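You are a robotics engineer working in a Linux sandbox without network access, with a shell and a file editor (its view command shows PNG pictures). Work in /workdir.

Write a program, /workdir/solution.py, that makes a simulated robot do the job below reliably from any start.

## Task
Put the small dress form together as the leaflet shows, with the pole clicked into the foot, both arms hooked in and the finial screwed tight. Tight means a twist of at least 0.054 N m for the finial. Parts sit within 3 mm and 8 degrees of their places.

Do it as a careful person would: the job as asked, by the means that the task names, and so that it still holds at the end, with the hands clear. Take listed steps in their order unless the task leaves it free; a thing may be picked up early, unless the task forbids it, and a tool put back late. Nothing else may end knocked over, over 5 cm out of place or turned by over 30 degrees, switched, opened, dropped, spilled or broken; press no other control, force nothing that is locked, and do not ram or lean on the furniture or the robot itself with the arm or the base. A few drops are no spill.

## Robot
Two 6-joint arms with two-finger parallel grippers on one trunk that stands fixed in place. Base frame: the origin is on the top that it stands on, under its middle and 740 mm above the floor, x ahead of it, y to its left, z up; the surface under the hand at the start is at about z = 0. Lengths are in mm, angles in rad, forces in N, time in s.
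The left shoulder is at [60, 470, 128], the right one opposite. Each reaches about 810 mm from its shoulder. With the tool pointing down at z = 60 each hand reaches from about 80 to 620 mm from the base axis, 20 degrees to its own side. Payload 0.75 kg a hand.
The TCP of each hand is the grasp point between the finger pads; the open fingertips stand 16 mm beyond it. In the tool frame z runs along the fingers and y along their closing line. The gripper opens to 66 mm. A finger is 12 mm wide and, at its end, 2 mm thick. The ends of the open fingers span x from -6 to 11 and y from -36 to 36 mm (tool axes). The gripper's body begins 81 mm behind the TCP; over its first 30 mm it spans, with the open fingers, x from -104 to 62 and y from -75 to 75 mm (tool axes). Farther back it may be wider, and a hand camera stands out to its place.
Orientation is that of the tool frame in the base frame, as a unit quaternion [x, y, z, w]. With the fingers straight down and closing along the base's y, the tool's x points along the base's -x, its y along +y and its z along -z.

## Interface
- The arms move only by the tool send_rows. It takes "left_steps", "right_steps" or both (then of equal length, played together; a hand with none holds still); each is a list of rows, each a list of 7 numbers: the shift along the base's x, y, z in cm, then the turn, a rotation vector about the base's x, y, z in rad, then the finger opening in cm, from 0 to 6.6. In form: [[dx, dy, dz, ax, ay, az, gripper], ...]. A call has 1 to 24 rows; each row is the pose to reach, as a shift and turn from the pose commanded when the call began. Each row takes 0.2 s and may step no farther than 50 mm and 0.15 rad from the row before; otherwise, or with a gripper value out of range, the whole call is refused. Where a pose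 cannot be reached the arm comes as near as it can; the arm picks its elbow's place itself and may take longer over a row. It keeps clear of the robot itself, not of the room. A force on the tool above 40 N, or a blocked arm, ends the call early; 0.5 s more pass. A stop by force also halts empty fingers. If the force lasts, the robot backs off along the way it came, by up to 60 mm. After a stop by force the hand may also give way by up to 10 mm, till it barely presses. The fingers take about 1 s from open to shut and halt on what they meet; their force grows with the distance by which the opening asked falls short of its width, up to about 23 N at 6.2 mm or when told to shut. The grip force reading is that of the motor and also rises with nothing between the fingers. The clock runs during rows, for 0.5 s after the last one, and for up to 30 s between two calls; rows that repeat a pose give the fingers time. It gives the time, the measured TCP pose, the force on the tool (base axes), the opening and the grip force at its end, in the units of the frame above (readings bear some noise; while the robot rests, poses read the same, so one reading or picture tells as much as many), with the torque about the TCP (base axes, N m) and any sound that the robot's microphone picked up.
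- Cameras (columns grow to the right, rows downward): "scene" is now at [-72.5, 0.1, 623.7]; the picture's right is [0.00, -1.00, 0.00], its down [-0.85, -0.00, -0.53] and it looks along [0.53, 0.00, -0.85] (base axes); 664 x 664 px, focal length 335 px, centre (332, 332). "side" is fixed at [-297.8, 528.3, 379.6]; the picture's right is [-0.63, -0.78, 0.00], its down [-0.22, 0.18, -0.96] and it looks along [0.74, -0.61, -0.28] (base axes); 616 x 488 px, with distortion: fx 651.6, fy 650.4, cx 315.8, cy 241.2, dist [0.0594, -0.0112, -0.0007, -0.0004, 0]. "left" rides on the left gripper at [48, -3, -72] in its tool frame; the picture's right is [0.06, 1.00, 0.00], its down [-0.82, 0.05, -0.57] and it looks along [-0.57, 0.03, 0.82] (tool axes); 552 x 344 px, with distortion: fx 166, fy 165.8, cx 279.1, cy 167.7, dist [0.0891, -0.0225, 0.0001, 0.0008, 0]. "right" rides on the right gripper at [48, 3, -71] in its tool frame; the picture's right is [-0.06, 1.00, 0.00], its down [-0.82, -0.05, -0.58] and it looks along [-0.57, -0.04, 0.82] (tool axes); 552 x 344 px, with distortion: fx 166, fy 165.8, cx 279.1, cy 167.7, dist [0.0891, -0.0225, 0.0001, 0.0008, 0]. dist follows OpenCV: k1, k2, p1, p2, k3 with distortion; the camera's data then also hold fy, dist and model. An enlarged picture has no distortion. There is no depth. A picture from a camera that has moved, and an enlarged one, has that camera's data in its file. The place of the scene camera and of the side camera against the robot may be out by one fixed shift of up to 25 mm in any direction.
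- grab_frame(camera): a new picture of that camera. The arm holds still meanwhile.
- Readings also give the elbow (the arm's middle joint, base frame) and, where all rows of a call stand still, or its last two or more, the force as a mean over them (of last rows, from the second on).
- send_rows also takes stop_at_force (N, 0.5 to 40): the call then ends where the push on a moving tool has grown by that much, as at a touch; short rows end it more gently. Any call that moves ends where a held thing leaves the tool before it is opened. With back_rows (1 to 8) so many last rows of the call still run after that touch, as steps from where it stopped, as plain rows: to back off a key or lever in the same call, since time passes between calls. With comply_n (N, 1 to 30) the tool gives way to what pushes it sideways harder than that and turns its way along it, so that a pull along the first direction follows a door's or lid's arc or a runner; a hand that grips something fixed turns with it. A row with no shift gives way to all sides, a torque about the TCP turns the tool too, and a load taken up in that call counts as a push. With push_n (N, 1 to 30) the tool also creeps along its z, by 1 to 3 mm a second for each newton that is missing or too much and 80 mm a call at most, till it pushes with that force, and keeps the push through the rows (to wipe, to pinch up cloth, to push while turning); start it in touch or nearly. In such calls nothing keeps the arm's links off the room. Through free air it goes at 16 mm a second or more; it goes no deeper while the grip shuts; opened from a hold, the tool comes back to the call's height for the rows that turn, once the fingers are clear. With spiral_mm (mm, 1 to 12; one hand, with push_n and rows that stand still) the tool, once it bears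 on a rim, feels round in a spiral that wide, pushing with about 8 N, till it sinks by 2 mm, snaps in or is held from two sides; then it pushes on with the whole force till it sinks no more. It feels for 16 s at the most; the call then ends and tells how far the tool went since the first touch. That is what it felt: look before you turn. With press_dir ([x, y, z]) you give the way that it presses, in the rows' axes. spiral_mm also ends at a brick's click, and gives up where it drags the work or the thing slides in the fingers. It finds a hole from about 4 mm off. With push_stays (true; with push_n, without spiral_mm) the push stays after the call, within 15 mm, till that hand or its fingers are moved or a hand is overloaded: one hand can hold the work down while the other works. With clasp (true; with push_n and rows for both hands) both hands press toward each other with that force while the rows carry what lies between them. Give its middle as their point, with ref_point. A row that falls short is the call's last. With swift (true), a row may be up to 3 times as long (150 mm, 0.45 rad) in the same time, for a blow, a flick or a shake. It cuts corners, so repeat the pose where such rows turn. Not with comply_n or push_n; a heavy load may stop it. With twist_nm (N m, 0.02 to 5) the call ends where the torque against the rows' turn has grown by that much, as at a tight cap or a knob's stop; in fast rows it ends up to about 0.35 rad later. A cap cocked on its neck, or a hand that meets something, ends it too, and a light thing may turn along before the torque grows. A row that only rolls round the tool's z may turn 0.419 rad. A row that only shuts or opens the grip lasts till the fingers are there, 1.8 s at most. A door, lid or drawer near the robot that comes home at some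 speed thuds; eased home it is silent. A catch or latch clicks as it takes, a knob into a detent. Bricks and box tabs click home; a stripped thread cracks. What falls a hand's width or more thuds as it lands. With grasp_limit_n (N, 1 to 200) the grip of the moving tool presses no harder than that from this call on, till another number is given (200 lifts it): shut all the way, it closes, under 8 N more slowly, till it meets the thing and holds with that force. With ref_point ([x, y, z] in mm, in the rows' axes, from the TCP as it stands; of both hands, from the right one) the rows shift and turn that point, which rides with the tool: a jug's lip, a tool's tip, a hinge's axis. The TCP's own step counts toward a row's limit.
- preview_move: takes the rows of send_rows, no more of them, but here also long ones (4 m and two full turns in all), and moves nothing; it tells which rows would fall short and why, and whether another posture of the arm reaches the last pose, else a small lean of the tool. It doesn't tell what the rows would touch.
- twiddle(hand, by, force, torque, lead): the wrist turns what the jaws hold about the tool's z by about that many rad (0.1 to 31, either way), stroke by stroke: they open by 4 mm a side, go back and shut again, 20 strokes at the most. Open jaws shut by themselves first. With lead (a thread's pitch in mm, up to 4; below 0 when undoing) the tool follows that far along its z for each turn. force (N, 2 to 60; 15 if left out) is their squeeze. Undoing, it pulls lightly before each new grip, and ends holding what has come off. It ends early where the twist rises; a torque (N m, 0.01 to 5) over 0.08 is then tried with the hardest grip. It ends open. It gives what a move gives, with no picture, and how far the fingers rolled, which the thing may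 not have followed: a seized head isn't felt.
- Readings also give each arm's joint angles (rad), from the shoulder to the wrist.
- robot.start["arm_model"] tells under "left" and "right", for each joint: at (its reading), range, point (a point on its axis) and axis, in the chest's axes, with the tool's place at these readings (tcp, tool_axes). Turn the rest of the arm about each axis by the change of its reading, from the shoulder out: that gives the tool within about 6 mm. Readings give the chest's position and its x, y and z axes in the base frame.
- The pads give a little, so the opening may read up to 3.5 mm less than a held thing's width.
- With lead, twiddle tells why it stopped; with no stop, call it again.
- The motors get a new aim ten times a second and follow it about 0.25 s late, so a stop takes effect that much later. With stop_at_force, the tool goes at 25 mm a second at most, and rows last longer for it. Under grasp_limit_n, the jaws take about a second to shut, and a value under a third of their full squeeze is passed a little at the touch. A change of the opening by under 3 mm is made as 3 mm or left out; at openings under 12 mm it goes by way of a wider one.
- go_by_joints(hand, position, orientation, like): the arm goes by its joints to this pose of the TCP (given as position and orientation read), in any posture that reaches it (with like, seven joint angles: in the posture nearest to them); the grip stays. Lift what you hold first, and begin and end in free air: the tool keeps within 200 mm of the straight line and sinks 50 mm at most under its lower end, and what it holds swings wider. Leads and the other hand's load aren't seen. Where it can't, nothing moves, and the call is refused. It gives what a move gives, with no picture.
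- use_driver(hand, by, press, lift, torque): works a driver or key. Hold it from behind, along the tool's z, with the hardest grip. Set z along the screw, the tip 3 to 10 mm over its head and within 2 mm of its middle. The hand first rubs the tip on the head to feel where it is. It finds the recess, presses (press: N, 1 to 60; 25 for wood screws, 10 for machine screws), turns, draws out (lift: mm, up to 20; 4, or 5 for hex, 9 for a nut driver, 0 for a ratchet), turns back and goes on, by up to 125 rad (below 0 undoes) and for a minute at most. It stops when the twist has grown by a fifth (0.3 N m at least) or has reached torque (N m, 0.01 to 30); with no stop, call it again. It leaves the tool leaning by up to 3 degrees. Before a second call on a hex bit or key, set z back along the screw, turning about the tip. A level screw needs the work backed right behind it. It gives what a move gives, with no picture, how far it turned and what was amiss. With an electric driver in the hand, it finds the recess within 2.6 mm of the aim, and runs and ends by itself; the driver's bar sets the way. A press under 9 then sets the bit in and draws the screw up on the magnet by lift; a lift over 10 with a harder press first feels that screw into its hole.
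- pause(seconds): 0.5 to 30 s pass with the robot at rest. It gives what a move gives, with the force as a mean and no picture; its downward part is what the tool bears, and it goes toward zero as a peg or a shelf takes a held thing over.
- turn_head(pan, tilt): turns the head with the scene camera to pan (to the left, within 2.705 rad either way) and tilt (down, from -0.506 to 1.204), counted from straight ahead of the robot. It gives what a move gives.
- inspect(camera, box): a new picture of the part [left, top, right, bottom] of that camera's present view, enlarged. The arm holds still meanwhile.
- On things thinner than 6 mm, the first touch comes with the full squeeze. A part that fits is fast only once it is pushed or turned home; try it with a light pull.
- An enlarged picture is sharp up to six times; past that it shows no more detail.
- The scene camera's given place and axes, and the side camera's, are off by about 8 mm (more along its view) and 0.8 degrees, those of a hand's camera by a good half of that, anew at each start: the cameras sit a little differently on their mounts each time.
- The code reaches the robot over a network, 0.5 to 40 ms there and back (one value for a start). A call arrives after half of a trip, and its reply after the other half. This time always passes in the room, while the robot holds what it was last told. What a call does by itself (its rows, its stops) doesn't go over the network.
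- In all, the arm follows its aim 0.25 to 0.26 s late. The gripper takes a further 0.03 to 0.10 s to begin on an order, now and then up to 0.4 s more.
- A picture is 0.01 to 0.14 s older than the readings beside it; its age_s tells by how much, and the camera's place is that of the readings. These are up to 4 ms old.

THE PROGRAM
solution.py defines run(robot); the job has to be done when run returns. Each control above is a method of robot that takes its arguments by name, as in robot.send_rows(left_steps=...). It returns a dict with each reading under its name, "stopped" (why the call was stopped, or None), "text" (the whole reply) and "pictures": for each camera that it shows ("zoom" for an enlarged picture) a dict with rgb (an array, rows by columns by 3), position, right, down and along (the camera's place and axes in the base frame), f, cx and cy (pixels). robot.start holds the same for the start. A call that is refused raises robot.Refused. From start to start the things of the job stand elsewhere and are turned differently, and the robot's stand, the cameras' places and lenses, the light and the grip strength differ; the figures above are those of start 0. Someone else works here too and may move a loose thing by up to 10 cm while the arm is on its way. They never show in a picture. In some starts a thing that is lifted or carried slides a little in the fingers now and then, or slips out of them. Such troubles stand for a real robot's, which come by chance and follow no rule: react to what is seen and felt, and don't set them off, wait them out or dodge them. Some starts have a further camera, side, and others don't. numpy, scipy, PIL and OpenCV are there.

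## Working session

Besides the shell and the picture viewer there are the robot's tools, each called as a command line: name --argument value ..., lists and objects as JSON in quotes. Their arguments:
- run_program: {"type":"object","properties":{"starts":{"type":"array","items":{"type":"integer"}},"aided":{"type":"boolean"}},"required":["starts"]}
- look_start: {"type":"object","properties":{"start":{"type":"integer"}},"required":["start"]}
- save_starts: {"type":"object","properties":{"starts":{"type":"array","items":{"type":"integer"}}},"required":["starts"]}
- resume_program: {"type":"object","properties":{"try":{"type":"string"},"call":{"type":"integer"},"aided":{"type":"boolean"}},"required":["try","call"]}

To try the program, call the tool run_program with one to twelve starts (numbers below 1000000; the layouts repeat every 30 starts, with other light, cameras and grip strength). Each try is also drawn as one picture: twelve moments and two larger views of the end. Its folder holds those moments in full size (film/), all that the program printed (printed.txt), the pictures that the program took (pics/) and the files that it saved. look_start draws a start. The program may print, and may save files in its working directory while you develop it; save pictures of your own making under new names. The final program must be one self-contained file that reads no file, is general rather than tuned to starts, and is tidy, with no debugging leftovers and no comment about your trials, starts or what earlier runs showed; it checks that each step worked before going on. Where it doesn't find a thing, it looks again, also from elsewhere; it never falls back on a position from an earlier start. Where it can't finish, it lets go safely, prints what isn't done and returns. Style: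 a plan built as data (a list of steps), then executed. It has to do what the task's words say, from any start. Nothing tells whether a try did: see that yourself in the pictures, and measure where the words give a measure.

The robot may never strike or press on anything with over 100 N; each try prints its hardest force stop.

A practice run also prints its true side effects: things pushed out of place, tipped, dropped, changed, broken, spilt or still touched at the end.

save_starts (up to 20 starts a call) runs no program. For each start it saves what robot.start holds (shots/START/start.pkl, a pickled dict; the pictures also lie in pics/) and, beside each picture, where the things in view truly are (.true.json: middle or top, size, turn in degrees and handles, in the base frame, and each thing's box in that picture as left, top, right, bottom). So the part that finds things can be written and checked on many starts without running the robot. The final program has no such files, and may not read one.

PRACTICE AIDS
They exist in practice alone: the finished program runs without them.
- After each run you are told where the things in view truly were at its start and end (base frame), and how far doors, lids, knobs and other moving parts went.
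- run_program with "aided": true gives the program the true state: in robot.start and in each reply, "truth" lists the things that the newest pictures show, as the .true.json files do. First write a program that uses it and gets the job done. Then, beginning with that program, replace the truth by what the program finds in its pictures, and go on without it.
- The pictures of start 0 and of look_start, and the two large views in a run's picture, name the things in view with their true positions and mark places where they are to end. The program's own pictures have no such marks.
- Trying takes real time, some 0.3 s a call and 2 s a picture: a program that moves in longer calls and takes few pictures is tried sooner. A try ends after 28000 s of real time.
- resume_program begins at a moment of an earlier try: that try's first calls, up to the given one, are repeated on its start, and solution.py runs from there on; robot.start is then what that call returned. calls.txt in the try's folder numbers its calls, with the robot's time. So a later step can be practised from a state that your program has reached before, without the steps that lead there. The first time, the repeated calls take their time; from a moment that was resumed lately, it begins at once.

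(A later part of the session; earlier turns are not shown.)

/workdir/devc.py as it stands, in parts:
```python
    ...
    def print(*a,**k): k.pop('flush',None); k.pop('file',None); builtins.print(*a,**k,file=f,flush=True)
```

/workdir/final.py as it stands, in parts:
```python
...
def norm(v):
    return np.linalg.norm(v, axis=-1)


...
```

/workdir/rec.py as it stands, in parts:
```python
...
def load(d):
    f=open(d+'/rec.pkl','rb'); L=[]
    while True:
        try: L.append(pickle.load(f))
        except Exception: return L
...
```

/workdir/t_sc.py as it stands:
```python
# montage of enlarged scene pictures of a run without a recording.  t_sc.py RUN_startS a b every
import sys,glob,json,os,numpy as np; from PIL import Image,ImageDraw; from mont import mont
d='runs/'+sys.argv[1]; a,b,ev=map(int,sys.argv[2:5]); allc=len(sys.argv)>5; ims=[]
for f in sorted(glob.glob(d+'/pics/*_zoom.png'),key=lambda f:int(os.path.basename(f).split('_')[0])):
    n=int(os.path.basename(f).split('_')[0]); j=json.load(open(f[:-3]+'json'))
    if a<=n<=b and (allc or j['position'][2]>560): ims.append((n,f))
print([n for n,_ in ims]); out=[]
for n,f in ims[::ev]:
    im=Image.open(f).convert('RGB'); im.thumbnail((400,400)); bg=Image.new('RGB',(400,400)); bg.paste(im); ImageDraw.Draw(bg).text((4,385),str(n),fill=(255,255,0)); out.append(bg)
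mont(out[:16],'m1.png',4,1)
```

View /workdir/m1.png

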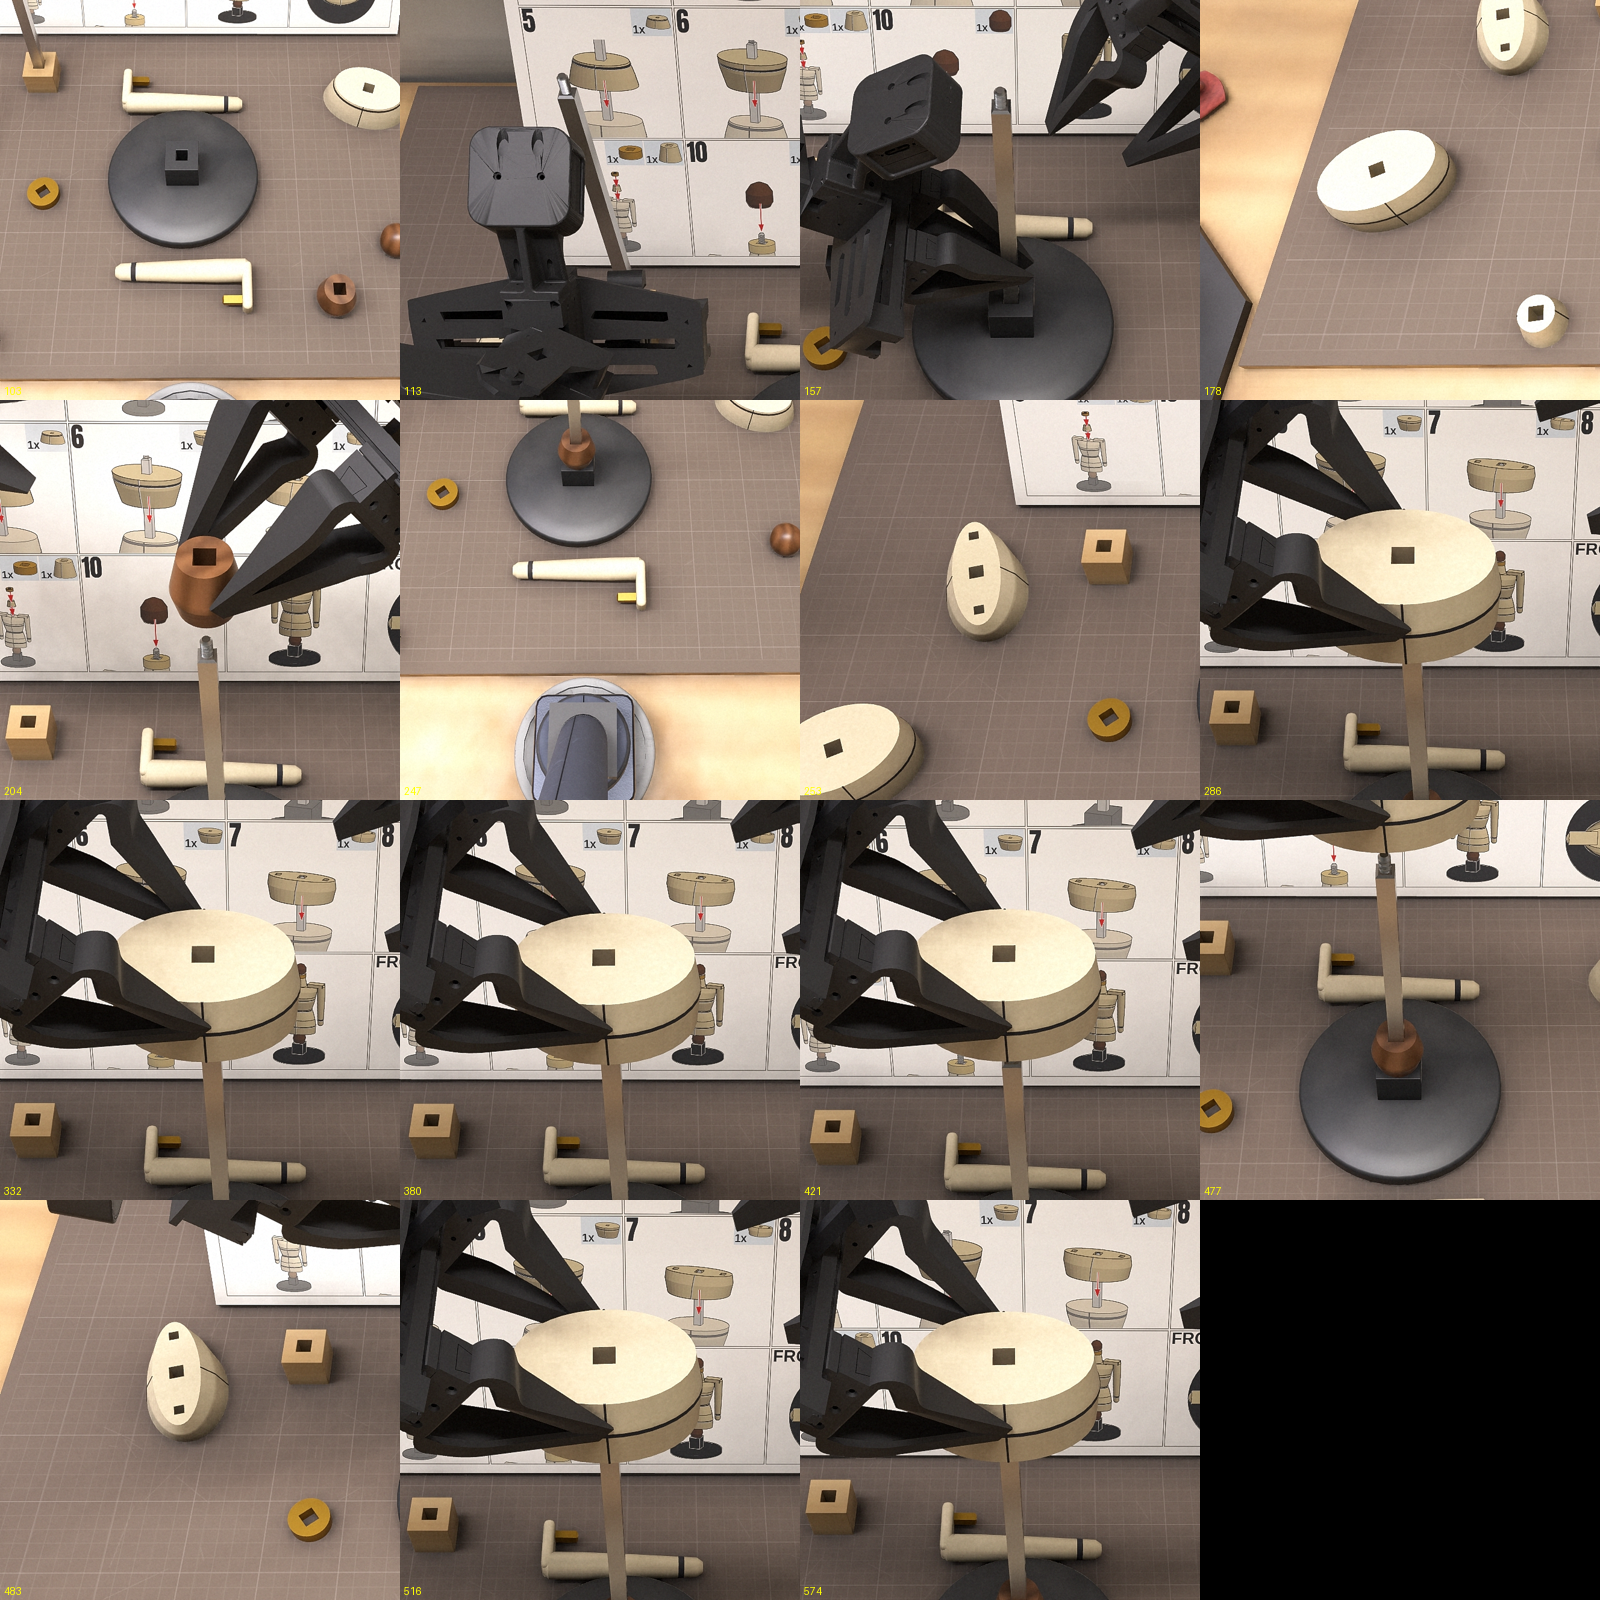

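```bash
cd /workdir && sed -n 270,345p runs/040_start267/calls.txt | cut -c1-100 | awk '{printf "%s:%s:%s  ", $1,$2,substr($4,1,4)} END{print ""}'; grep -n "Trouble" -B6 -A12 src/m_main.py 2>/dev/null | head -90; ls src
```

```text
270:409.8:insp  271:409.8:insp  272:409.8:insp  273:411.1:send  274:411.8:send  275:411.8:insp  276:411.8:insp  277:411.9:insp  278:412.6:send  279:413.4:send  280:413.4:insp  281:413.4:insp  282:413.4:insp  283:414.2:send  284:414.9:send  285:415.6:send  286:416.6:send  287:417.7:send  288:418.8:send  289:419.5:send  290:420.4:send  291:420.4:insp  292:420.5:insp  293:420.5:insp  294:421.7:send  295:422.4:send  296:423.1:send  297:423.1:insp  298:423.2:insp  299:423.2:insp  300:424.0:send  301:424.9:send  302:425.8:send  303:426.7:send  304:427.9:send  305:429.0:send  306:429.7:send  307:430.8:send  308:430.8:insp  309:430.8:insp  310:430.9:insp  311:432.3:send  312:432.3:insp  313:432.3:insp  314:432.3:insp  315:433.1:send  316:433.1:insp  317:433.1:insp  318:433.1:insp  319:433.9:send  320:434.7:send  321:435.4:send  322:436.2:send  323:436.9:send  324:437.6:send  325:437.6:insp  326:437.7:insp  327:437.7:insp  328:438.5:send  329:439.2:send  330:439.9:send  331:440.6:send  332:441.4:send  333:441.4:insp  334:441.4:insp  335:441.4:insp  336:442.2:send  337:443.0:send  338:443.9:send  339:444.9:send  340:445.8:send  341:447.0:send  342:447.7:send  343:448.6:send  344:448.6:insp  345:448.7:insp  
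a_base.py
b_view.py
c_grid.py
d_shape.py
e_parts.py
f_arm.py
g_space.py
h_rig.py
i_find.py
j_bench.py
k_plan.py
l_work.py
m_build.py
n_run.py
```

```bash
cd /workdir && cat src/n_run.py && cat > solution.py <<'EOF'
import json
def run(robot):
    r = robot.grab_frame(camera="scene")
    for t in r.get("truth", []):
        if any(k in t["name"] for k in ("hip", "pole", "foot")):
            print(json.dumps(t))
    for k in ("left_position", "left_orientation", "left_contact_force", "left_gripper_width", "left_finger_force"):
        print(k, robot.start.get(k))
EOF
```

```text
# ---------------------------------------------------------------- the plan

ATTEMPTS = 6
PLAN = [
    ("find the board", Builder.clear_view),
    ("find the parts", Builder.find_parts),
    ("measure the left arm", Builder.calibrate, "left"),
    ("measure the right arm", Builder.calibrate, "right"),
    ("set the pole into the foot", Builder.fit, "pole"),
    ("click the pole home", Builder.click, "pole"),
    ("slide on the stem", Builder.fit, "stem"),
    ("slide on the hip block", Builder.fit, "hip"),
    ("slide on the waist block", Builder.fit, "waist"),
    ("slide on the chest block", Builder.fit, "chest"),
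    ("slide on the shoulder block", Builder.fit, "shoulder"),
    ("hook in the first arm", Builder.hook, "first arm"),
    ("hook in the second arm", Builder.hook, "second arm"),
    ("set the shoulders square", Builder.square, "shoulder"),
    ("slide on the neck block", Builder.fit, "neck"),
    ("slide on the neck plate", Builder.fit, "plate"),
    ("set the finial on the pole", Builder.fit, "finial"),
    ("screw the finial tight", Builder.tighten, "finial"),
    ("check the form", Builder.inspect),
]


def succeeds(builder, title, action, *arguments):
    """Tries a step. Whatever breaks it off, the hands still have to be brought to safety afterwards."""
    try:
        action(builder, *arguments)
    except Exception as trouble:
        if not isinstance(trouble, (Trouble, builder.rig.robot.Refused)): log("Traceback", __import__("traceback").format_exc())  # DEV
        print(f"{title}: {trouble}")
        return False
    return True


def carry_out(builder, step):
    for _ in range(ATTEMPTS):
        if succeeds(builder, *step):
            return True
        trouble_hook(builder, step)  # DEV
        succeeds(builder, "get clear", Builder.recover)
    return False


def run(robot):
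    builder = Builder(robot)
    for number, step in enumerate(PLAN):
        if not carry_out(builder, step):
            succeeds(builder, "let go", Builder.stand_down)
            print("Not done:", "; ".join(title for title, *_ in PLAN[number:]))
            return
    print("The dress form is together.")
```

resume_program --try "040_start267" --call 305 --aided true

```text
start 267: the program ran to its end; ended at 429 s after 1 calls; force stops 0; side effects: form hips is still touched; picture: runs/042_start267/film.png
truly, at the start (base frame, mm): wooden stem middle [120.0, -115.0, 24.0], turned -90.0 degrees; hip block middle [180.0, 286.0, 28.0], turned -64.0 degrees; waist block middle [309.0, -159.0, 23.0], turned 71.0 degrees; chest block middle [212.0, -293.0, 26.0], turned -179.0 degrees; shoulder block middle [314.0, 229.0, 23.0], turned -166.0 degrees; neck block middle [87.0, 167.0, 20.0], turned -172.0 degrees; neck plate middle [214.0, 131.0, 14.0], turned 37.0 degrees; padded arm middle [130.0, 8.0, 17.0], turned 0.0 degrees; padded arm middle [316.0, 12.0, 17.0], turned -180.0 degrees; square pole middle [339.0, 145.0, 123.0], turned -90.0 degrees; finial middle [168.0, -170.0, 22.0], turned -142.0 degrees; leaflet middle [484.0, 10.0, 142.0], turned -90.0 degrees; brown project board middle [320.0, 10.0, 19.0], turned -90.0 degrees; dress form foot middle [230.0, 10.0, 32.0], turned -90.0 degrees
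truly, at the end (base frame, mm): wooden stem middle [231.0, 10.0, 69.0], turned 0.0 degrees; hip block middle [238.0, 10.0, 272.0], turned 91.0 degrees; waist block middle [309.0, -159.0, 23.0], turned 71.0 degrees; chest block middle [212.0, -293.0, 26.0], turned -179.0 degrees; shoulder block middle [314.0, 229.0, 23.0], turned -166.0 degrees; neck block middle [87.0, 167.0, 20.0], turned -172.0 degrees; neck plate middle [214.0, 131.0, 14.0], turned 37.0 degrees; padded arm middle [130.0, 8.0, 17.0], turned 0.0 degrees; padded arm middle [316.0, 12.0, 17.0], turned -180.0 degrees; square pole middle [230.0, 9.0, 138.0], turned -180.0 degrees; finial middle [168.0, -170.0, 22.0], turned -142.0 degrees; dress form foot middle [230.0, 9.0, 32.0], turned -90.0 degrees; brown project board middle [320.0, 10.0, 19.0], turned -90.0 degrees; leaflet middle [484.0, 10.0, 142.0], turned -90.0 degrees
{"name": "hip block", "centre": [238.0, 10.0, 272.0], "size": [84.0, 58.0, 38.0], "yaw": 91.0, "tilt": 1, "foot_top_z": [252.0, 291.0]}
{"name": "square pole", "centre": [230.0, 9.0, 138.0], "size": [9.0, 9.0, 228.0], "yaw": -180.0, "tilt": 0, "foot_top_z": [24.0, 253.0]}
{"name": "dress form foot", "centre": [230.0, 9.0, 32.0], "size": [132.0, 132.0, 45.0], "yaw": -90.0, "tilt": 0, "foot_top_z": [9.0, 54.0]}
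left_position [237.1, 23.0, 283.5]
left_orientation [0.652, -0.644, 0.287, 0.277]
left_contact_force [2.4, -2.8, 12.3]
left_gripper_width 56.6
left_finger_force 32.9
```

```bash
cd /workdir && cp good_038.py solution.py; export OMP_NUM_THREADS=1 OPENBLAS_NUM_THREADS=1 && python3 t_sc.py 040_start267 253 293 1 all | cut -c1-900; grep -n "def regard" -A 75 src/l_work.py
```

```text
[253, 256, 257, 260, 263, 264, 271, 272, 273, 275, 276, 277, 280, 281, 282, 285, 286, 287, 291, 292, 293]
241:    def regard(self, arm, joint=None, near=None, wide=True):
242-        """Measures how the hand holds its load and, near some points, where the base of a joint stands."""
243-        part, tool, base = arm.load, arm.tool(), joint and joint.base
244-        if arm.opening < 2:
245-            raise Trouble(f"the {part.name} has slipped out of the fingers")
246-        whole = part.surroundings(8)
247-        long = joint and np.ptp(whole[:, 2]) > 100
248-        views, slack = self.views(arm, near if joint else whole, more=[whole] if long else [])
249-        blockers = self.bench.blockers(part, base)
250-
251-        def fitted(slip, reaches):
252-            bodies = [(part.shape, nudge(tool, slip) @ arm.held, part.doubt(2.5, 3))]
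253-            bodies += [(base.shape, joint.origin, base.doubt([1, 1, 0.1], (0.1, 0.1, 2)))] if base else []
254-            return fit_shapes(bodies, views, blockers, reaches, slack)
255-
256-        fits = fitted(np.zeros(6), REACHES[0 if wide else 1:])
257-        for swings, slides, doubtful in (((0,), part.slides, 1.1 * wide), ((-6, -3, 3, 6), (0,), 0.85 * wide),
258-                                         (range(-24, 25, 4), part.slides[::-2], 0.6),
259-                                         (range(-64, 65, 4), part.slides[::-3], 0.5)):
260-            if fits[0].share < doubtful:
261-                slips = [np.r_[slide * EZ, swing * DEG * tool[:3, 1]] for swing in swings for slide in slides]
262-                best = max((fitted(slip, REACHES) for slip in slips), key=lambda some: some[0].evidence)
263-                fits = best if best[0].evidence > fits[0].evidence + 8 + 0.05 * fits[0].count else fits
264-        for thing, fit in zip((part, base), fits):  # DEV
265-            log("regard", thing.name, round(fit.share, 2), gap(fit.place, thing.place) / spread(1, 1), fit.shifts[0], fit.shifts[2:3])  # DEV
266-        show(views, list(zip((part, base), fits)), blockers)  # DEV
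267-        if fits[0].share < 0.5:
268-            raise Trouble(f"the {part.name} is not in the hand as it was")
269-        part.place, arm.held = fits[0].place, inv(tool) @ fits[0].place
270-        if base:
271-            if fits[1].share < 0.4:
272-                raise Trouble(f"the {base.name} is not where it was")
273-            self.bench.move(base, fits[1].place)
274-            if norm(gap(base.place, joint.origin) / spread(2, 2)) > 1:
275-                joint.origin = base.place
276-
277-    def let_go(self, arm):
278-        arm.load = None
279-        self.rig.jaws(arm, opening_for(arm.opening) if arm.grip == 0 else arm.grip)
280-        self.rig.glide(arm, backed(arm.tool(), STANDOFF), 5)
281-
282-    def sink(self, arm, place, goal, step, lag, steer=0.0):
283-        """Lowers the load in steps to a height over a pose, or till it lags too far; gives the height it has then.
284-
285-        Steer is the share of the sideways error that each step makes up for.
286-        """
287-        height = reached = arm.load.place[2, 3] - place[2, 3]
288-        bias = np.zeros(6)
289-        while reached > goal and reached - height < lag:
290-            height = max(height - step, min(height - 3, goal - 5))
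291-            aim = nudge(place, bias + np.r_[height * EZ, 0, 0, 0]) @ inv(arm.held)
292-            stopped = self.rig.glide(arm, aim, 4, learn=False)
293-            miss = gap(place, arm.load.place)
294-            bias, reached = bias + steer * miss * (1, 1, 0, 1, 1, 1), -miss[2]
295-            if stopped:
296-                break
297-        log("sink", round(height), -miss / spread(1, 1) if "miss" in locals() else "", arm.force)  # DEV
298-        return reached
299-
300-    def ease(self, arm):
301-        """Takes the pressure off the load."""
302-        self.rig.drive(arm, [arm.joints], learn=False)
303-
304-    def put_down(self, leg):
305-        arm, place, part = leg.arm, leg.stop.place, leg.arm.load
306-        self.go(arm, arm.readings_for(shifted(place, 35 * EZ) @ inv(arm.held)))
307-        self.regard(arm)
308-        self.rig.settle(arm, shifted(place, 15 * EZ) @ inv(arm.held), 1.5, 3)
309-        self.sink(arm, place, 0.5, 6, 7)
310-        self.ease(arm)
311-        self.let_go(arm)
312-        self.spot(arm, part, True)
313-
314-    def fetch(self, part, goals):
315-        """Gets a part into a hand in a way that suits one of the goals; gives the last leg."""
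316-        for _ in range(6):
```

View /workdir/m1.png

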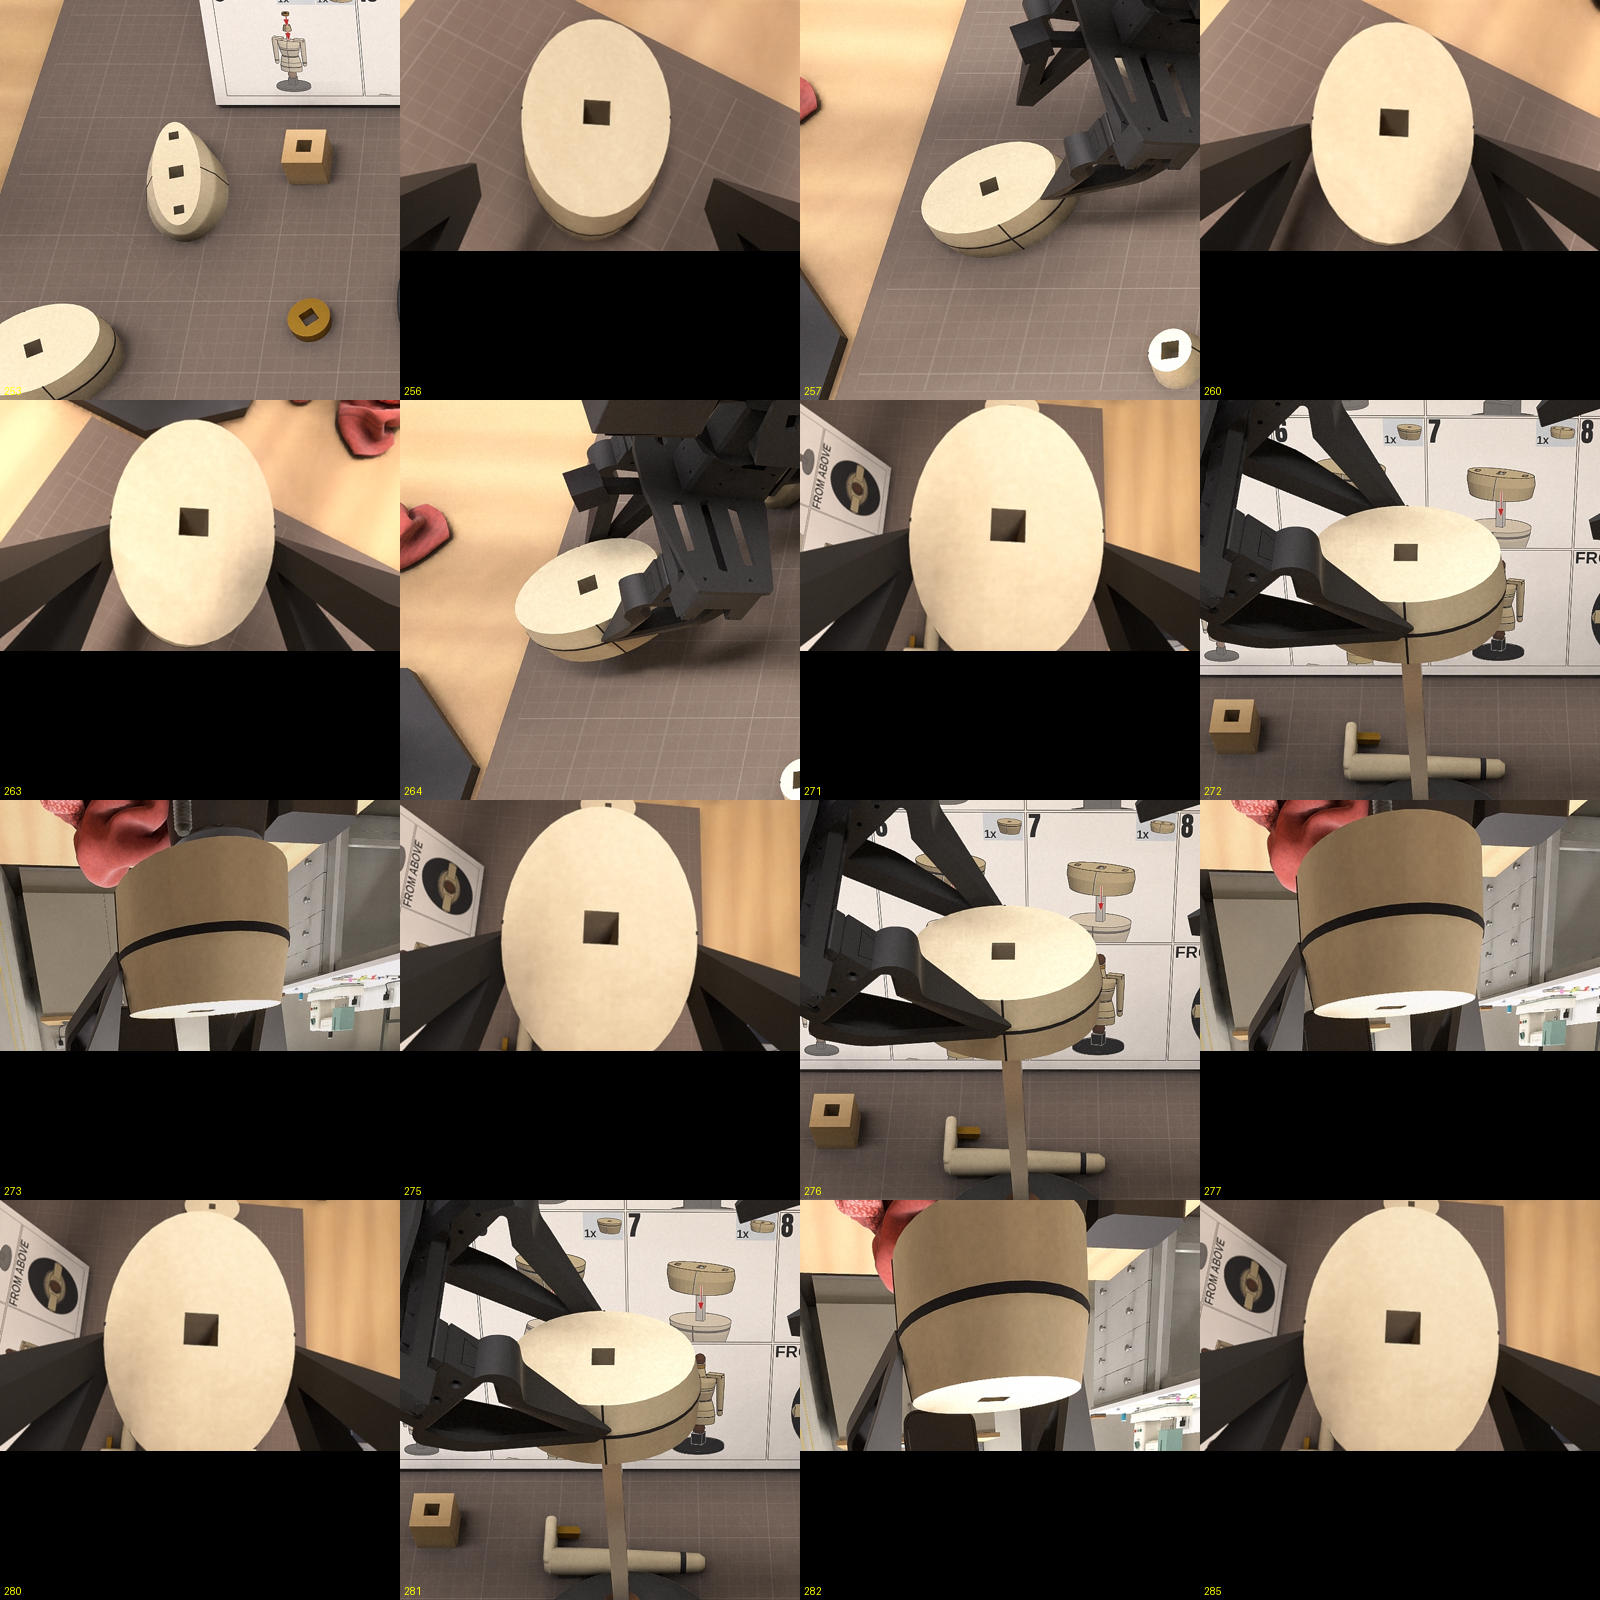

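```bash
cd /workdir && grep -n "def " src/l_work.py src/h_rig.py src/k_plan.py | cut -c1-130; awk '/def views/,/def regard/' src/l_work.py | head -150
```

```text
src/l_work.py:9:    def __init__(self, robot):
src/l_work.py:15:    def holder(self, part):
src/l_work.py:18:    def space(self, arm):
src/l_work.py:23:    def go(self, arm, joints, margin=18):
src/l_work.py:26:    def parked(self, arm):
src/l_work.py:29:    def park(self, *arms):
src/l_work.py:35:    def clear_view(self):
src/l_work.py:45:    def find_parts(self):
src/l_work.py:50:    def calibrate(self, side):
src/l_work.py:74:    def review(self):
src/l_work.py:87:    def survey(self, arm, spot):
src/l_work.py:100:    def examine(self, part):
src/l_work.py:121:    def look_for(self, part):
src/l_work.py:134:    def posts(self, watcher, near, things, tools):
src/l_work.py:154:    def watch(self, near, things, tools=()):
src/l_work.py:165:    def views(self, arm, points, scene=True, more=()):
src/l_work.py:176:    def spot(self, arm, part, scene):
src/l_work.py:193:    def reach_for(self, arm, part, grip, width):
src/l_work.py:207:    def take(self, part, leg):
src/l_work.py:227:    def lift(self, arm, rise):
src/l_work.py:241:    def regard(self, arm, joint=None, near=None, wide=True):
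src/l_work.py:251:        def fitted(slip, reaches):
src/l_work.py:277:    def let_go(self, arm):
src/l_work.py:282:    def sink(self, arm, place, goal, step, lag, steer=0.0):
src/l_work.py:300:    def ease(self, arm):
src/l_work.py:304:    def put_down(self, leg):
src/l_work.py:314:    def fetch(self, part, goals):
src/l_work.py:337:    def withdraw(self, arm):
src/l_work.py:351:    def set_aside(self, arm):
src/l_work.py:368:    def recover(self):
src/h_rig.py:9:    def __init__(self, robot):
src/h_rig.py:15:    def other(self, arm):
src/h_rig.py:18:    def hear(self, reply):
src/h_rig.py:23:    def note(self, reply):
src/h_rig.py:28:    def send(self, arm, aims, **options):
src/h_rig.py:44:    def drive(self, arm, path, learn=True, **options):
src/h_rig.py:56:    def follow(self, arm, corners):
src/h_rig.py:64:    def glide(self, arm, tool, step=6.0, **options):
src/h_rig.py:68:    def settle(self, arm, tool, within=0.7, tries=5, point=(0, 0, 0), heed=(1, 1, 1)):
src/h_rig.py:76:    def anchor(self, arm):
src/h_rig.py:87:    def press(self, arm, force, **options):
src/h_rig.py:95:    def jaws(self, arm, opening, **options):
src/h_rig.py:100:    def picture(self, camera, part=None):
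src/h_rig.py:109:    def part_round(self, name, camera, points, least):
src/h_rig.py:119:    def scene_view(self, points=None):
src/h_rig.py:123:    def hand_view(self, arm, points=None):
src/h_rig.py:128:    def find_board(self):
src/h_rig.py:146:    def place_robot(self):
src/h_rig.py:152:    def follow_board(self):
src/h_rig.py:165:    def sight_grid(self, arm, landmarks, view=None):
src/k_plan.py:6:def opening_for(width):
src/k_plan.py:13:    def __init__(self, place, rise, kind):
src/k_plan.py:16:    def empty_way(self, grips, count):
src/k_plan.py:20:    def loaded_way(self, grips, count):
src/k_plan.py:28:    def __init__(self, arm, grip, width, stop):
src/k_plan.py:31:    def slipped(self):
src/k_plan.py:37:def strain(arm, tools):
src/k_plan.py:45:def poor_sight(tools, eye):
src/k_plan.py:55:    def __init__(self, bench, part, goals, grips=None):
src/k_plan.py:69:    def effort(self, arm, stop, index):
src/k_plan.py:78:    def suits(self, k):
src/k_plan.py:88:    def tightness(self, arm, stop, k):
src/k_plan.py:100:    def ranked(self, stop_lists, among=None, wanted=8):
src/k_plan.py:121:    def choices(self, stop_lists):
src/k_plan.py:126:    def leg(self, option):
src/k_plan.py:130:    def facing(self, giver, taker):
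src/k_plan.py:133:    def hands_apart(self, giver, taker):
src/k_plan.py:143:    def meeting(self, giver, taker):
src/k_plan.py:166:    def by_hand(self, givers, takers):
src/k_plan.py:181:    def free_stops(self):
src/k_plan.py:191:    def by_board(self, givers, takers, stops):
src/k_plan.py:200:    def go_betweens(self, takers):
src/k_plan.py:207:    def roundabout(self, givers, takers, stops):
src/k_plan.py:220:    def legs(self):
    def views(self, arm, points, scene=True, more=()):
        """Enlarged pictures of points from a hand, the head and a watching hand, and how far each may be off.

        The watching hand also takes more sets of points.
        """
        other = self.rig.other(arm)
        views = [(self.rig.hand_view(arm, points), 1.6)] + [(self.rig.scene_view(points), 0.3) for _ in range(scene)]
        if not other.load and not self.parked(other):
            views += [(self.rig.hand_view(other, some), 2.5) for some in (points, *more)]
        return zip(*views)

    def spot(self, arm, part, scene):
        """Fits a part that the hand is about to take; gives its pose as that hand sees it."""
        giver = self.holder(part)
        views, slack = self.views(arm, part.surroundings(8), scene)
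        sigma = part.doubt(2, 3) if giver else part.doubt([2, 2, 1], (2, 2, 4))
        sigma = sigma if scene else part.doubt([1, 1, 0.3], 1)
        blockers = self.bench.blockers(part)
        fit = fit_shapes([(part.shape, part.place, sigma)], views, blockers, slack=slack)[0]
        log("spot", part.name, round(fit.share, 2), gap(fit.place, part.place) / spread(1, 1), fit.shifts[0])  # DEV
        show(views, [(part, fit)], blockers)  # DEV
        if fit.share < 0.45:
            raise Trouble(f"the {part.name} is not where it was")
        part.place = fit.place
        if giver:
            giver.held = inv(giver.tool()) @ part.place
        return shifted(fit.place, fit.shifts[0])

    def reach_for(self, arm, part, grip, width):
        """Brings the open hand round a part; gives the part's pose as that hand sees it."""
        rig = self.rig
        arm.grip = opening_for(width)
        self.go(arm, arm.readings_for(backed(part.place @ grip, STANDOFF)))
        tool = self.spot(arm, part, True) @ grip
        rig.settle(arm, backed(tool, STANDOFF), 2.0, 2)
        rig.glide(arm, backed(tool, 22))
        rig.settle(arm, backed(tool, 22), 1.5, 3)
        rig.glide(arm, tool, 4)
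        seen = self.spot(arm, part, part.name == "pole")
        rig.settle(arm, seen @ grip, 1.2, 4)
        return seen

    def take(self, part, leg):
        """Takes a part from where it lies or from the other hand."""
        arm, giver = leg.arm, self.holder(part)
        seen = self.reach_for(arm, part, leg.grip, leg.width)
        opening = self.rig.jaws(arm, 0, grasp_limit_n=200)
        log("take", part.name, "opening", opening, leg.width)  # DEV
        if not 0.75 * leg.width - 3 < opening < leg.width + 4:
            part.tried.append(leg.grip)
            raise Trouble(f"the fingers did not get the {part.name}")
        held = inv(arm.tool()) @ seen
        if part.name == "pole":
            centre, closing = apply(held, leg.grip[:3, 3]), held[:3, :3] @ leg.grip[:3, 1]
            held = pose(centre, rot(np.cross(closing, EY))) @ pose(-centre) @ held
        arm.load, arm.held = part, shifted(held, -EY * apply(held, leg.grip[:3, 3])[1])
        if giver:
            self.let_go(giver)
            self.park(giver)
        self.lift(arm, 0 if giver else self.bench.headroom(part))
        self.park(self.rig.other(arm))

    def lift(self, arm, rise):
        """Raises the load till it is seen to hang free. The hand that holds the pole sees neither end of it."""
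        part = arm.load
        for _ in range(3):
            if rise and self.rig.glide(arm, shifted(arm.tool(), rise * EZ), 5):
                raise Trouble(f"the {part.name} did not come up")
            if part.name == "pole" and arm.opening > 2:
                self.watch(part.surroundings(0), [part], [shifted(arm.tool(), 100 * EZ)])
            self.regard(arm)
            if not self.bench.rise(part):
                return
            rise = self.bench.rise(part) + part.lift / 2
        raise Trouble(f"the {part.name} does not come free")

    def regard(self, arm, joint=None, near=None, wide=True):
```

```bash
cd /workdir && sed -n 134,164p src/l_work.py; sed -n 100,127p src/h_rig.py; sed -n 337,385p src/l_work.py; sed -n 45,53p src/k_plan.py; grep -n "def fit_shapes" -A 75 src/d_shape.py
```

```text
    def posts(self, watcher, near, things, tools):
        """Postures in which a hand sees what the head cannot, how far off things are, each with its worth."""
        other, head, target = self.rig.other(watcher), self.rig.scene_camera[:3, 3], near.mean(0)
        offsets = [pose(-watcher.mount()[:3, 3] - far * rot(-EY * angle * DEG) @ EZ)
                   for angle in (0, 25) for far in (170, 240, 310)]
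        posts = watcher.readings_for(np.array([aimed(target, *stance) @ way for stance in STANCES for way in offsets]))
        posts = posts[(watcher.freedom(posts) > 0.3) & (np.abs(posts[:, [3, 5]]).max(1) < 2.4)]
        busy = [hull for tool in tools for hull in arm_hulls(other, other.readings_for(tool), OPEN)]
        posts = posts[Space(watcher, self.bench.obstacles([], [other]) + busy, OPEN).clearance(posts) > 25]
        view = View(self.rig.plain[watcher.side], None)
        blockers = [self.bench.hulls([thing], [other]) for thing in things]
        for joints in RANDOM.permutation(posts)[:150]:
            own, view.camera = arm_hulls(watcher, joints, OPEN), watcher.camera(joints)
            worth = float(not any(hull.hides(head, near, 0).any() for hull in own))
            for thing, hulls in zip(things, blockers):
                points, tangents = seen_pieces(thing.shape, thing.place, view, hulls + own)[1:3]
                slopes = view.slopes(points, view.frame(points, tangents)[2]) @ unit(target - head)
                worth *= np.abs(slopes[np.all((points >= near.min(0)) & (points <= near.max(0)), 1)]).sum()
            yield worth, watcher, joints

    def watch(self, near, things, tools=()):
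        """Posts an empty hand to watch things near some points, clear of these tool poses of the other; gives it."""
        posts = [post for arm in self.arms if not arm.load for post in self.posts(arm, near, things, tools)]
        worth, watcher, joints = max(posts, key=lambda post: post[0], default=(0, None, None))
        log("watch", len(posts), worth)  # DEV
        if not worth:
            return None
        watcher.grip = OPEN
        self.go(watcher, joints, 25)
        return watcher

    def picture(self, camera, part=None):
        """A new picture; part is the box to enlarge, in shares of the width and height."""
        if part is None:
            self.plain[camera] = self.hear(self.robot.grab_frame(camera=camera))["pictures"][camera]
            return self.plain[camera]
        height, width = self.plain[camera]["rgb"].shape[:2]
        corners = np.multiply(part, (width, height, width, height))
        return self.hear(self.robot.inspect(camera=camera, box=corners.tolist()))["pictures"]["zoom"]

    def part_round(self, name, camera, points, least):
        """The box of a camera's picture that holds the points and is no smaller than least."""
        plain = self.plain[name]
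        local = apply(inv(camera), points)
        pixels = plain["f"] * local[:, :2] / np.maximum(local[:, 2:], 20) + (plain["cx"], plain["cy"])
        shares = np.clip(pixels / plain["rgb"].shape[1::-1], 0, 1)
        half = max(least, np.ptp(shares, axis=0).max()) / 2
        middle = np.clip((shares.min(0) + shares.max(0)) / 2, half, 1 - half)
        return np.r_[middle - half, middle + half]

    def scene_view(self, points=None):
        part = None if points is None else self.part_round("scene", self.scene_camera, points, 1 / 6)
        return View(self.picture("scene", part), self.scene_camera)

    def hand_view(self, arm, points=None):
        camera = arm.camera(arm.joints)
        part = HAND_ZOOM if points is None else self.part_round(arm.side, camera, points, 1 / 6)
        return View(self.picture(arm.side, part), camera)

    def withdraw(self, arm):
        """After a mishap, takes a hand out from among things: straight up with a load, else back along its fingers."""
        if arm.load and self.rig.jaws(arm, 0) < 2:
            arm.load.lose()
            arm.load = None
        if arm.load:
            try:
                self.lift(arm, self.bench.rise(arm.load) + 12)
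            except Trouble as trouble:
                print(trouble)
                self.set_aside(arm)
        elif arm.grip == 0 or self.space(arm).clearance(arm.joints)[0] < 10:
            self.let_go(arm)

    def set_aside(self, arm):
        """Lowers the load as it hangs till it touches, on the nearest free place if it is free, and lets it go."""
        part = arm.load
        if arm.opening > 2 and not self.bench.rise(part):
            spots, room = self.bench.open_spots(part)
            away = norm(spots - part.centre())
            for spot in spots[np.argsort(away / 10 - np.minimum(room, 90))][:40]:
                place = rested(part, shifted(part.place, spot - part.centre()))
                tools = np.array([shifted(place, height * EZ) @ inv(arm.held) for height in (50, 25, 5)])
                if np.isfinite(strain(arm, tools)) and self.space(arm).clearance(arm.readings_for(tools)).min() > 0:
                    self.go(arm, arm.readings_for(tools[0]))
                    self.sink(arm, place, -15, 6, 9)
                    self.ease(arm)
                    break
        self.let_go(arm)
        part.lose()

    def recover(self):
        for arm in sorted(self.arms, key=lambda arm: arm.load is not None):
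            if not self.parked(arm):
                self.withdraw(arm)
        self.park(*self.arms)
        if self.rig.scene_camera is not None and all(map(self.parked, self.arms)) and self.rig.follow_board():
            self.bench.furnish()
def poor_sight(tools, eye):
    """Hands see a joint best from the side and with their camera beneath; they should not hide it from the eye."""
    lean = np.arccos(np.clip(-tools[..., 2, 2], -1, 1))
    in_line = np.sum(tools[..., :3, 2] * unit(tools[..., :3, 3] - eye), -1)
    return 1.5 * (tools[..., 2, 0] > 0) + ((lean - 48 * DEG) / (20 * DEG)) ** 2 + 8 * np.maximum(0, in_line - 0.6)


class Planner:
    """Finds how a part gets from where it is to a goal: directly, by way of the board, or from hand to hand."""
202:def fit_shapes(bodies, views, blockers=(), reaches=REACHES, slack=0.3):
203-    """Poses that lay the edges of bodies (shape, guess, sigma) on those in the views, within reaches (mm).
204-
205-    Each camera may stand off its given place by about slack (mm).
206-    """
207-    places, shifts, first_shift = [guess for _, guess, _ in bodies], np.zeros((len(views), 3)), 6 * len(bodies)
208-    sigma = np.r_[np.concatenate([body[2] for body in bodies]), np.repeat(np.ones(len(views)) * slack, 3)]
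209-    information = np.diag(sigma ** -2.0)
210-    for reach in reaches:
211-        rows, tried = [np.zeros((0, len(sigma)))], np.zeros(len(bodies))
212-        misses, noises, owners, marks = [[]], [[]], [[]], [[]]
213-        hulls = [[hull.at(place) for hull in body[0].hulls] for body, place in zip(bodies, places)]
214-        for b, (shape, _, _) in enumerate(bodies):
215-            hiding = [*blockers, *(hull for k, some in enumerate(hulls) if k != b for hull in some)]
216-            for k, view in enumerate(views):
217-                index, points, tangents, dark = seen_pieces(shape, shifted(places[b], shifts[k]), view, hiding)
218-                if len(index) < 3:
219-                    continue
220-                scale = view.f / view.depth(points)
221-                normals, miss, strength = find_edges(view, points, tangents, dark, max(1.5, reach * scale.mean()))
222-                good = strength > 0.012
223-                slopes = view.slopes(points[good], normals[good])
224-                row = np.zeros((good.sum(), len(sigma)))
225-                row[:, 6 * b:6 * b + 6] = np.c_[slopes, np.cross(points[good] - places[b][:3, 3], slopes)]
226-                row[:, first_shift + 3 * k:first_shift + 3 * k + 3] = slopes
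227-                noise = np.hypot(0.35, 0.12 * scale[good] * max(1, reach)) * np.sqrt(1 + 0.03 / strength[good])
228-                rows.append(row)
229-                misses.append(miss[good])
230-                noises.append(noise / np.sqrt(shape.pieces[index[good], 16]))
231-                owners.append(np.full(good.sum(), b))
232-                marks.append(np.minimum(strength[good] / 0.07, 1))
233-                tried[b] += len(index)
234-        rows, misses, noises, owners, marks = map(np.concatenate, (rows, misses, noises, owners, marks))
235-        offset = np.r_[np.concatenate([gap(place, body[1]) for body, place in zip(bodies, places)]), shifts.ravel()]
236-        step, gained = solve_step(rows, misses, noises, offset, information)
237-        places = [nudge(place, step[6 * b:6 * b + 6]) for b, place in enumerate(places)]
238-        shifts = shifts + step[first_shift:].reshape(-1, 3)
239-    counts = np.bincount(owners.astype(int), marks * (np.abs(misses - rows @ step) < 2 * noises), len(bodies))
240-    left = np.sqrt(np.diag(np.linalg.inv(gained + information)))
241-    return [Fit(place, counts[b] / max(tried[b], 1), counts[b], left[6 * b:6 * b + 6], shifts)
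242-            for b, place in enumerate(places)]
```

```bash
cd /workdir && python3 - <<'EOF'
import json,numpy as np
np.set_printoptions(precision=2,suppress=True)
for n in (273,277,282):
    j=json.load(open(f'runs/040_start267/pics/{n}_zoom.json'))
    print(n,{k:(np.round(v,2).tolist() if isinstance(v,(list,float)) else v) for k,v in j.items()})
    p=np.array([230,9,252.])-j['position']
    z=p@j['along']; print('  pole tip px',j['cx']+j['f']*(p@j['right'])/z, j['cy']+j['f']*(p@j['down'])/z, 'dist',np.linalg.norm(p))
EOF
ls runs/040_start267/pics | sed -n '/^2[67]/p' | tr '\n' ' '
```

```text
273 {'position': [269.4, -148.0, 305.3], 'right': [-0.96, -0.28, 0.06], 'down': [0.14, -0.27, 0.95], 'along': [-0.25, 0.92, 0.3], 'f': 543.8, 'cx': 258.2, 'cy': 526.5, 'age_s': 0.01}
  pole tip px 218.10500045562725 134.92946344195508 dist 170.41786878141622
277 {'position': [269.2, -147.6, 304.8], 'right': [-0.96, -0.28, 0.06], 'down': [0.14, -0.27, 0.95], 'along': [-0.25, 0.92, 0.3], 'f': 578.6, 'cx': 259.6, 'cy': 560.2, 'age_s': 0.03}
  pole tip px 216.42226794601692 145.54606064529077 dist 169.84710771749985
282 {'position': [269.1, -147.8, 304.4], 'right': [-0.96, -0.28, 0.06], 'down': [0.14, -0.27, 0.95], 'along': [-0.25, 0.92, 0.3], 'f': 600.6, 'cx': 273.1, 'cy': 581.6, 'age_s': 0.04}
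  pole tip px 227.50070331386667 154.131445900036 dist 169.8846961912697
260_zoom.json 260_zoom.png 263_zoom.json 263_zoom.png 264_zoom.json 264_zoom.png 271_zoom.json 271_zoom.png 272_zoom.json 272_zoom.png 273_zoom.json 273_zoom.png 275_zoom.json 275_zoom.png 276_zoom.json 276_zoom.png 277_zoom.json 277_zoom.png 
```

```bash
cd /workdir && grep -n "def seen_pieces" -A 28 src/d_shape.py; sed -n '/^class View/,/^def /p' src/b_view.py | head -70; grep -n "STANCES" src/*.py | head -3; cat rec.py; grep -h "^watch\|>watch" runs/041_start267/log.txt | sed 's/.*watch/watch/' | tr '\n' ';'
```

```text
148:def seen_pieces(shape, place, view, blockers):
149-    """Indices, world points, tangents and dark sides of the pieces that a view can show."""
150-    eye = view.camera[:3, 3]
151-    index = np.nonzero(shape.showing(apply(inv(place), eye)))[0]
152-    points = apply(place, shape.pieces[index, :3])
153-    keep = view.sees(points, 4)
154-    for hull in blockers:
155-        if keep.any() and hull.distance(eye) > 6 and hull.in_way(eye, points[keep]):
156-            keep[keep] = ~hull.hides(eye, points[keep], 0.7)
157-    pieces, turn = shape.pieces[index[keep]], place[:3, :3].T
158-    return index[keep], points[keep], pieces[:, 3:6] @ turn, pieces[:, 12:15] @ turn
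159-
160-
161-def find_edges(view, points, tangents, dark, reach):
162-    """For each piece the picture's normal, the offset of the best edge along it, and its strength."""
163-    pixels, along, normals = view.frame(points, tangents)
164-    scale = view.f / view.depth(points)
165-    step = max(0.5, reach / 14)
166-    offsets = np.arange(-np.ceil(reach / step) - 3, np.ceil(reach / step) + 4) * step
167-    profile = strips(view.rgb, pixels, along, normals, offsets, np.clip(0.9 * scale, 1, 5))
168-    slope = gaussian_filter1d(profile, 1.6, axis=1, order=1, mode="nearest") / step
169-    level = gaussian_filter1d(profile.mean(2), 5, axis=1, mode="nearest") + 30
170-    side = np.sign(np.sum(view.slopes(points, normals) * dark, 1))[:, None]
171-    strength = norm(slope) / np.sqrt(3) * (side * slope.mean(2) <= 0)
172-    preference = np.exp(-(offsets / reach) ** 2) / level / np.sqrt(strength / level + 0.02)
173-    miss, height = peaks(strength, offsets, preference)
174-    return normals, miss, height * step * 2 / level.mean(1)
175-
176-
class View:
    """A picture without distortion and the pose of its camera (right, down, along) in the world."""

    def __init__(self, picture, camera):
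        self.rgb = np.asarray(picture["rgb"], np.float32)
        self.f = float(picture["f"])
        self.centre = np.array([picture["cx"], picture["cy"]], float) - 0.5
        if "dist" in picture:
            lens = [np.array([[self.f, 0, self.centre[0]], [0, fy, self.centre[1]], [0, 0, 1]])
                    for fy in (picture["fy"], self.f)]
            self.rgb = cv2.undistort(self.rgb, lens[0], np.array(picture["dist"], float), None, lens[1])
        self.size = np.array(self.rgb.shape[1::-1])
        self.camera = camera
        self.log = np.log(cv2.GaussianBlur(self.rgb, (0, 0), 0.6) + 12)

    def coarse(self, point, grain):
        """The view with pixels that cover at least so many mm at a point."""
        size = np.round(self.size * min(1.0, self.depth(point) / self.f / grain)).astype(int)
        rgb, (cx, cy) = cv2.resize(self.rgb, size, interpolation=cv2.INTER_AREA), (self.centre + 0.5) * size / self.size
        return View({"rgb": rgb, "f": self.f * size[0] / self.size[0], "cx": cx, "cy": cy}, self.camera)

    def project(self, points):
        local = apply(inv(self.camera), points)
        return self.f * local[..., :2] / np.maximum(local[..., 2:], 1e-3) + self.centre

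    def rays(self, pixels):
        xy = (np.asarray(pixels, float) - self.centre) / self.f
        return np.concatenate([xy, np.ones_like(xy[..., :1])], -1) @ self.camera[:3, :3].T

    def on_level(self, pixels, z):
        rays, eye = self.rays(pixels), self.camera[:3, 3]
        return eye + rays * ((z - eye[2]) / np.minimum(rays[..., 2:], -1e-6))

    def inside(self, pixels, margin=2):
        return np.all((pixels >= margin) & (pixels < self.size - 1 - margin), axis=-1)

    def sees(self, points, margin=2):
        return self.inside(self.project(points), margin) & (self.depth(points) > 10)

    def depth(self, points):
        return (points - self.camera[:3, 3]) @ self.camera[:3, 2]

    def frame(self, points, tangents):
        """Pixels of points on an edge, and the unit tangents and normals of the edge in the picture."""
        pixels = self.project(points)
        along = unit(self.project(points + 0.05 * tangents) - pixels)
        return pixels, along, np.stack([along[:, 1], -along[:, 0]], -1)

    def slopes(self, points, normals):
        """How far pixels move along their normals for each mm that their points move in the world."""
        local = apply(inv(self.camera), points)
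        z = local[:, 2:]
        rows = np.c_[normals, -np.sum(normals * local[:, :2], 1, keepdims=True) / z] * self.f / z
        return rows @ self.camera[:3, :3].T


def sample(image, pixels):
src/l_work.py:3:STANCES = list(product(np.arange(0, 360, 15) * DEG, np.array([20, 45, 60, 75]) * DEG, np.arange(4) * np.pi / 2))
src/l_work.py:139:        posts = watcher.readings_for(np.array([aimed(target, *stance) @ way for stance in STANCES for way in offsets]))
import pickle,glob,numpy as np,copy,os
from PIL import Image
def strip(r):
    r=dict(r); r['pictures']={k:{a:b for a,b in p.items() if a!='rgb'} for k,p in r.get('pictures',{}).items()}; return r
class Recorder:
    def __init__(s,robot):
        s._r=robot; s.start=robot.start; s.Refused=robot.Refused; s.n=0; s.f=open('rec.pkl','wb'); s.last=robot.start; s.truth={}
        pickle.dump(('start',{},strip(robot.start)),s.f)
    def __getattr__(s,name):
        def call(**k):
            s.n+=1
            try: r=getattr(s._r,name)(**k)
            except s.Refused as e: pickle.dump((name,k,{'refused':str(e)}),s.f); s.f.flush(); raise
            pickle.dump((name,k,strip(r)),s.f); s.f.flush(); s.last=r
            for t in r.get('truth',[]):
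                if 'leaflet' not in t['name']: s.truth[t['name'],sum(u['name']==t['name'] and u['centre']<t['centre'] for u in r['truth'])]=t
            return r
        return call
def load(d):
    f=open(d+'/rec.pkl','rb'); L=[]
    while True:
        try: L.append(pickle.load(f))
        except Exception: return L
class End(BaseException): pass
class Replay:
    class Refused(Exception): pass
    def __init__(s,d,stop=10**9):
        s.d=d; s.L=load(d); s.n=0; s.stop=stop; s.files={}
        for f in sorted(glob.glob(d+'/pics/*.png'),key=lambda f:int(os.path.basename(f).split('_')[0])): s.files.setdefault(os.path.basename(f).split('_')[1][:-4],[]).append(f)
        s.start=s.fill(s.L[0][2]); s.last=s.start
    def fill(s,r):
        r=copy.deepcopy(r)
        for k,p in r['pictures'].items(): s.file=s.files[k].pop(0); p['rgb']=np.array(Image.open(s.file).convert('RGB'))
        return r
    def __getattr__(s,name):
        def call(**k):
            s.n+=1
            if s.n>=min(len(s.L),s.stop): raise End()
            n,kk,r=s.L[s.n]
            if n!=name: print('replay diverged at',s.n,n,name); raise End()
            if 'refused' in r: raise s.Refused(r['refused'])
            s.last=s.fill(r); return s.last
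        return call
watch 82 133.95;watch 150 4253.4;watch 150 5194.24;
```

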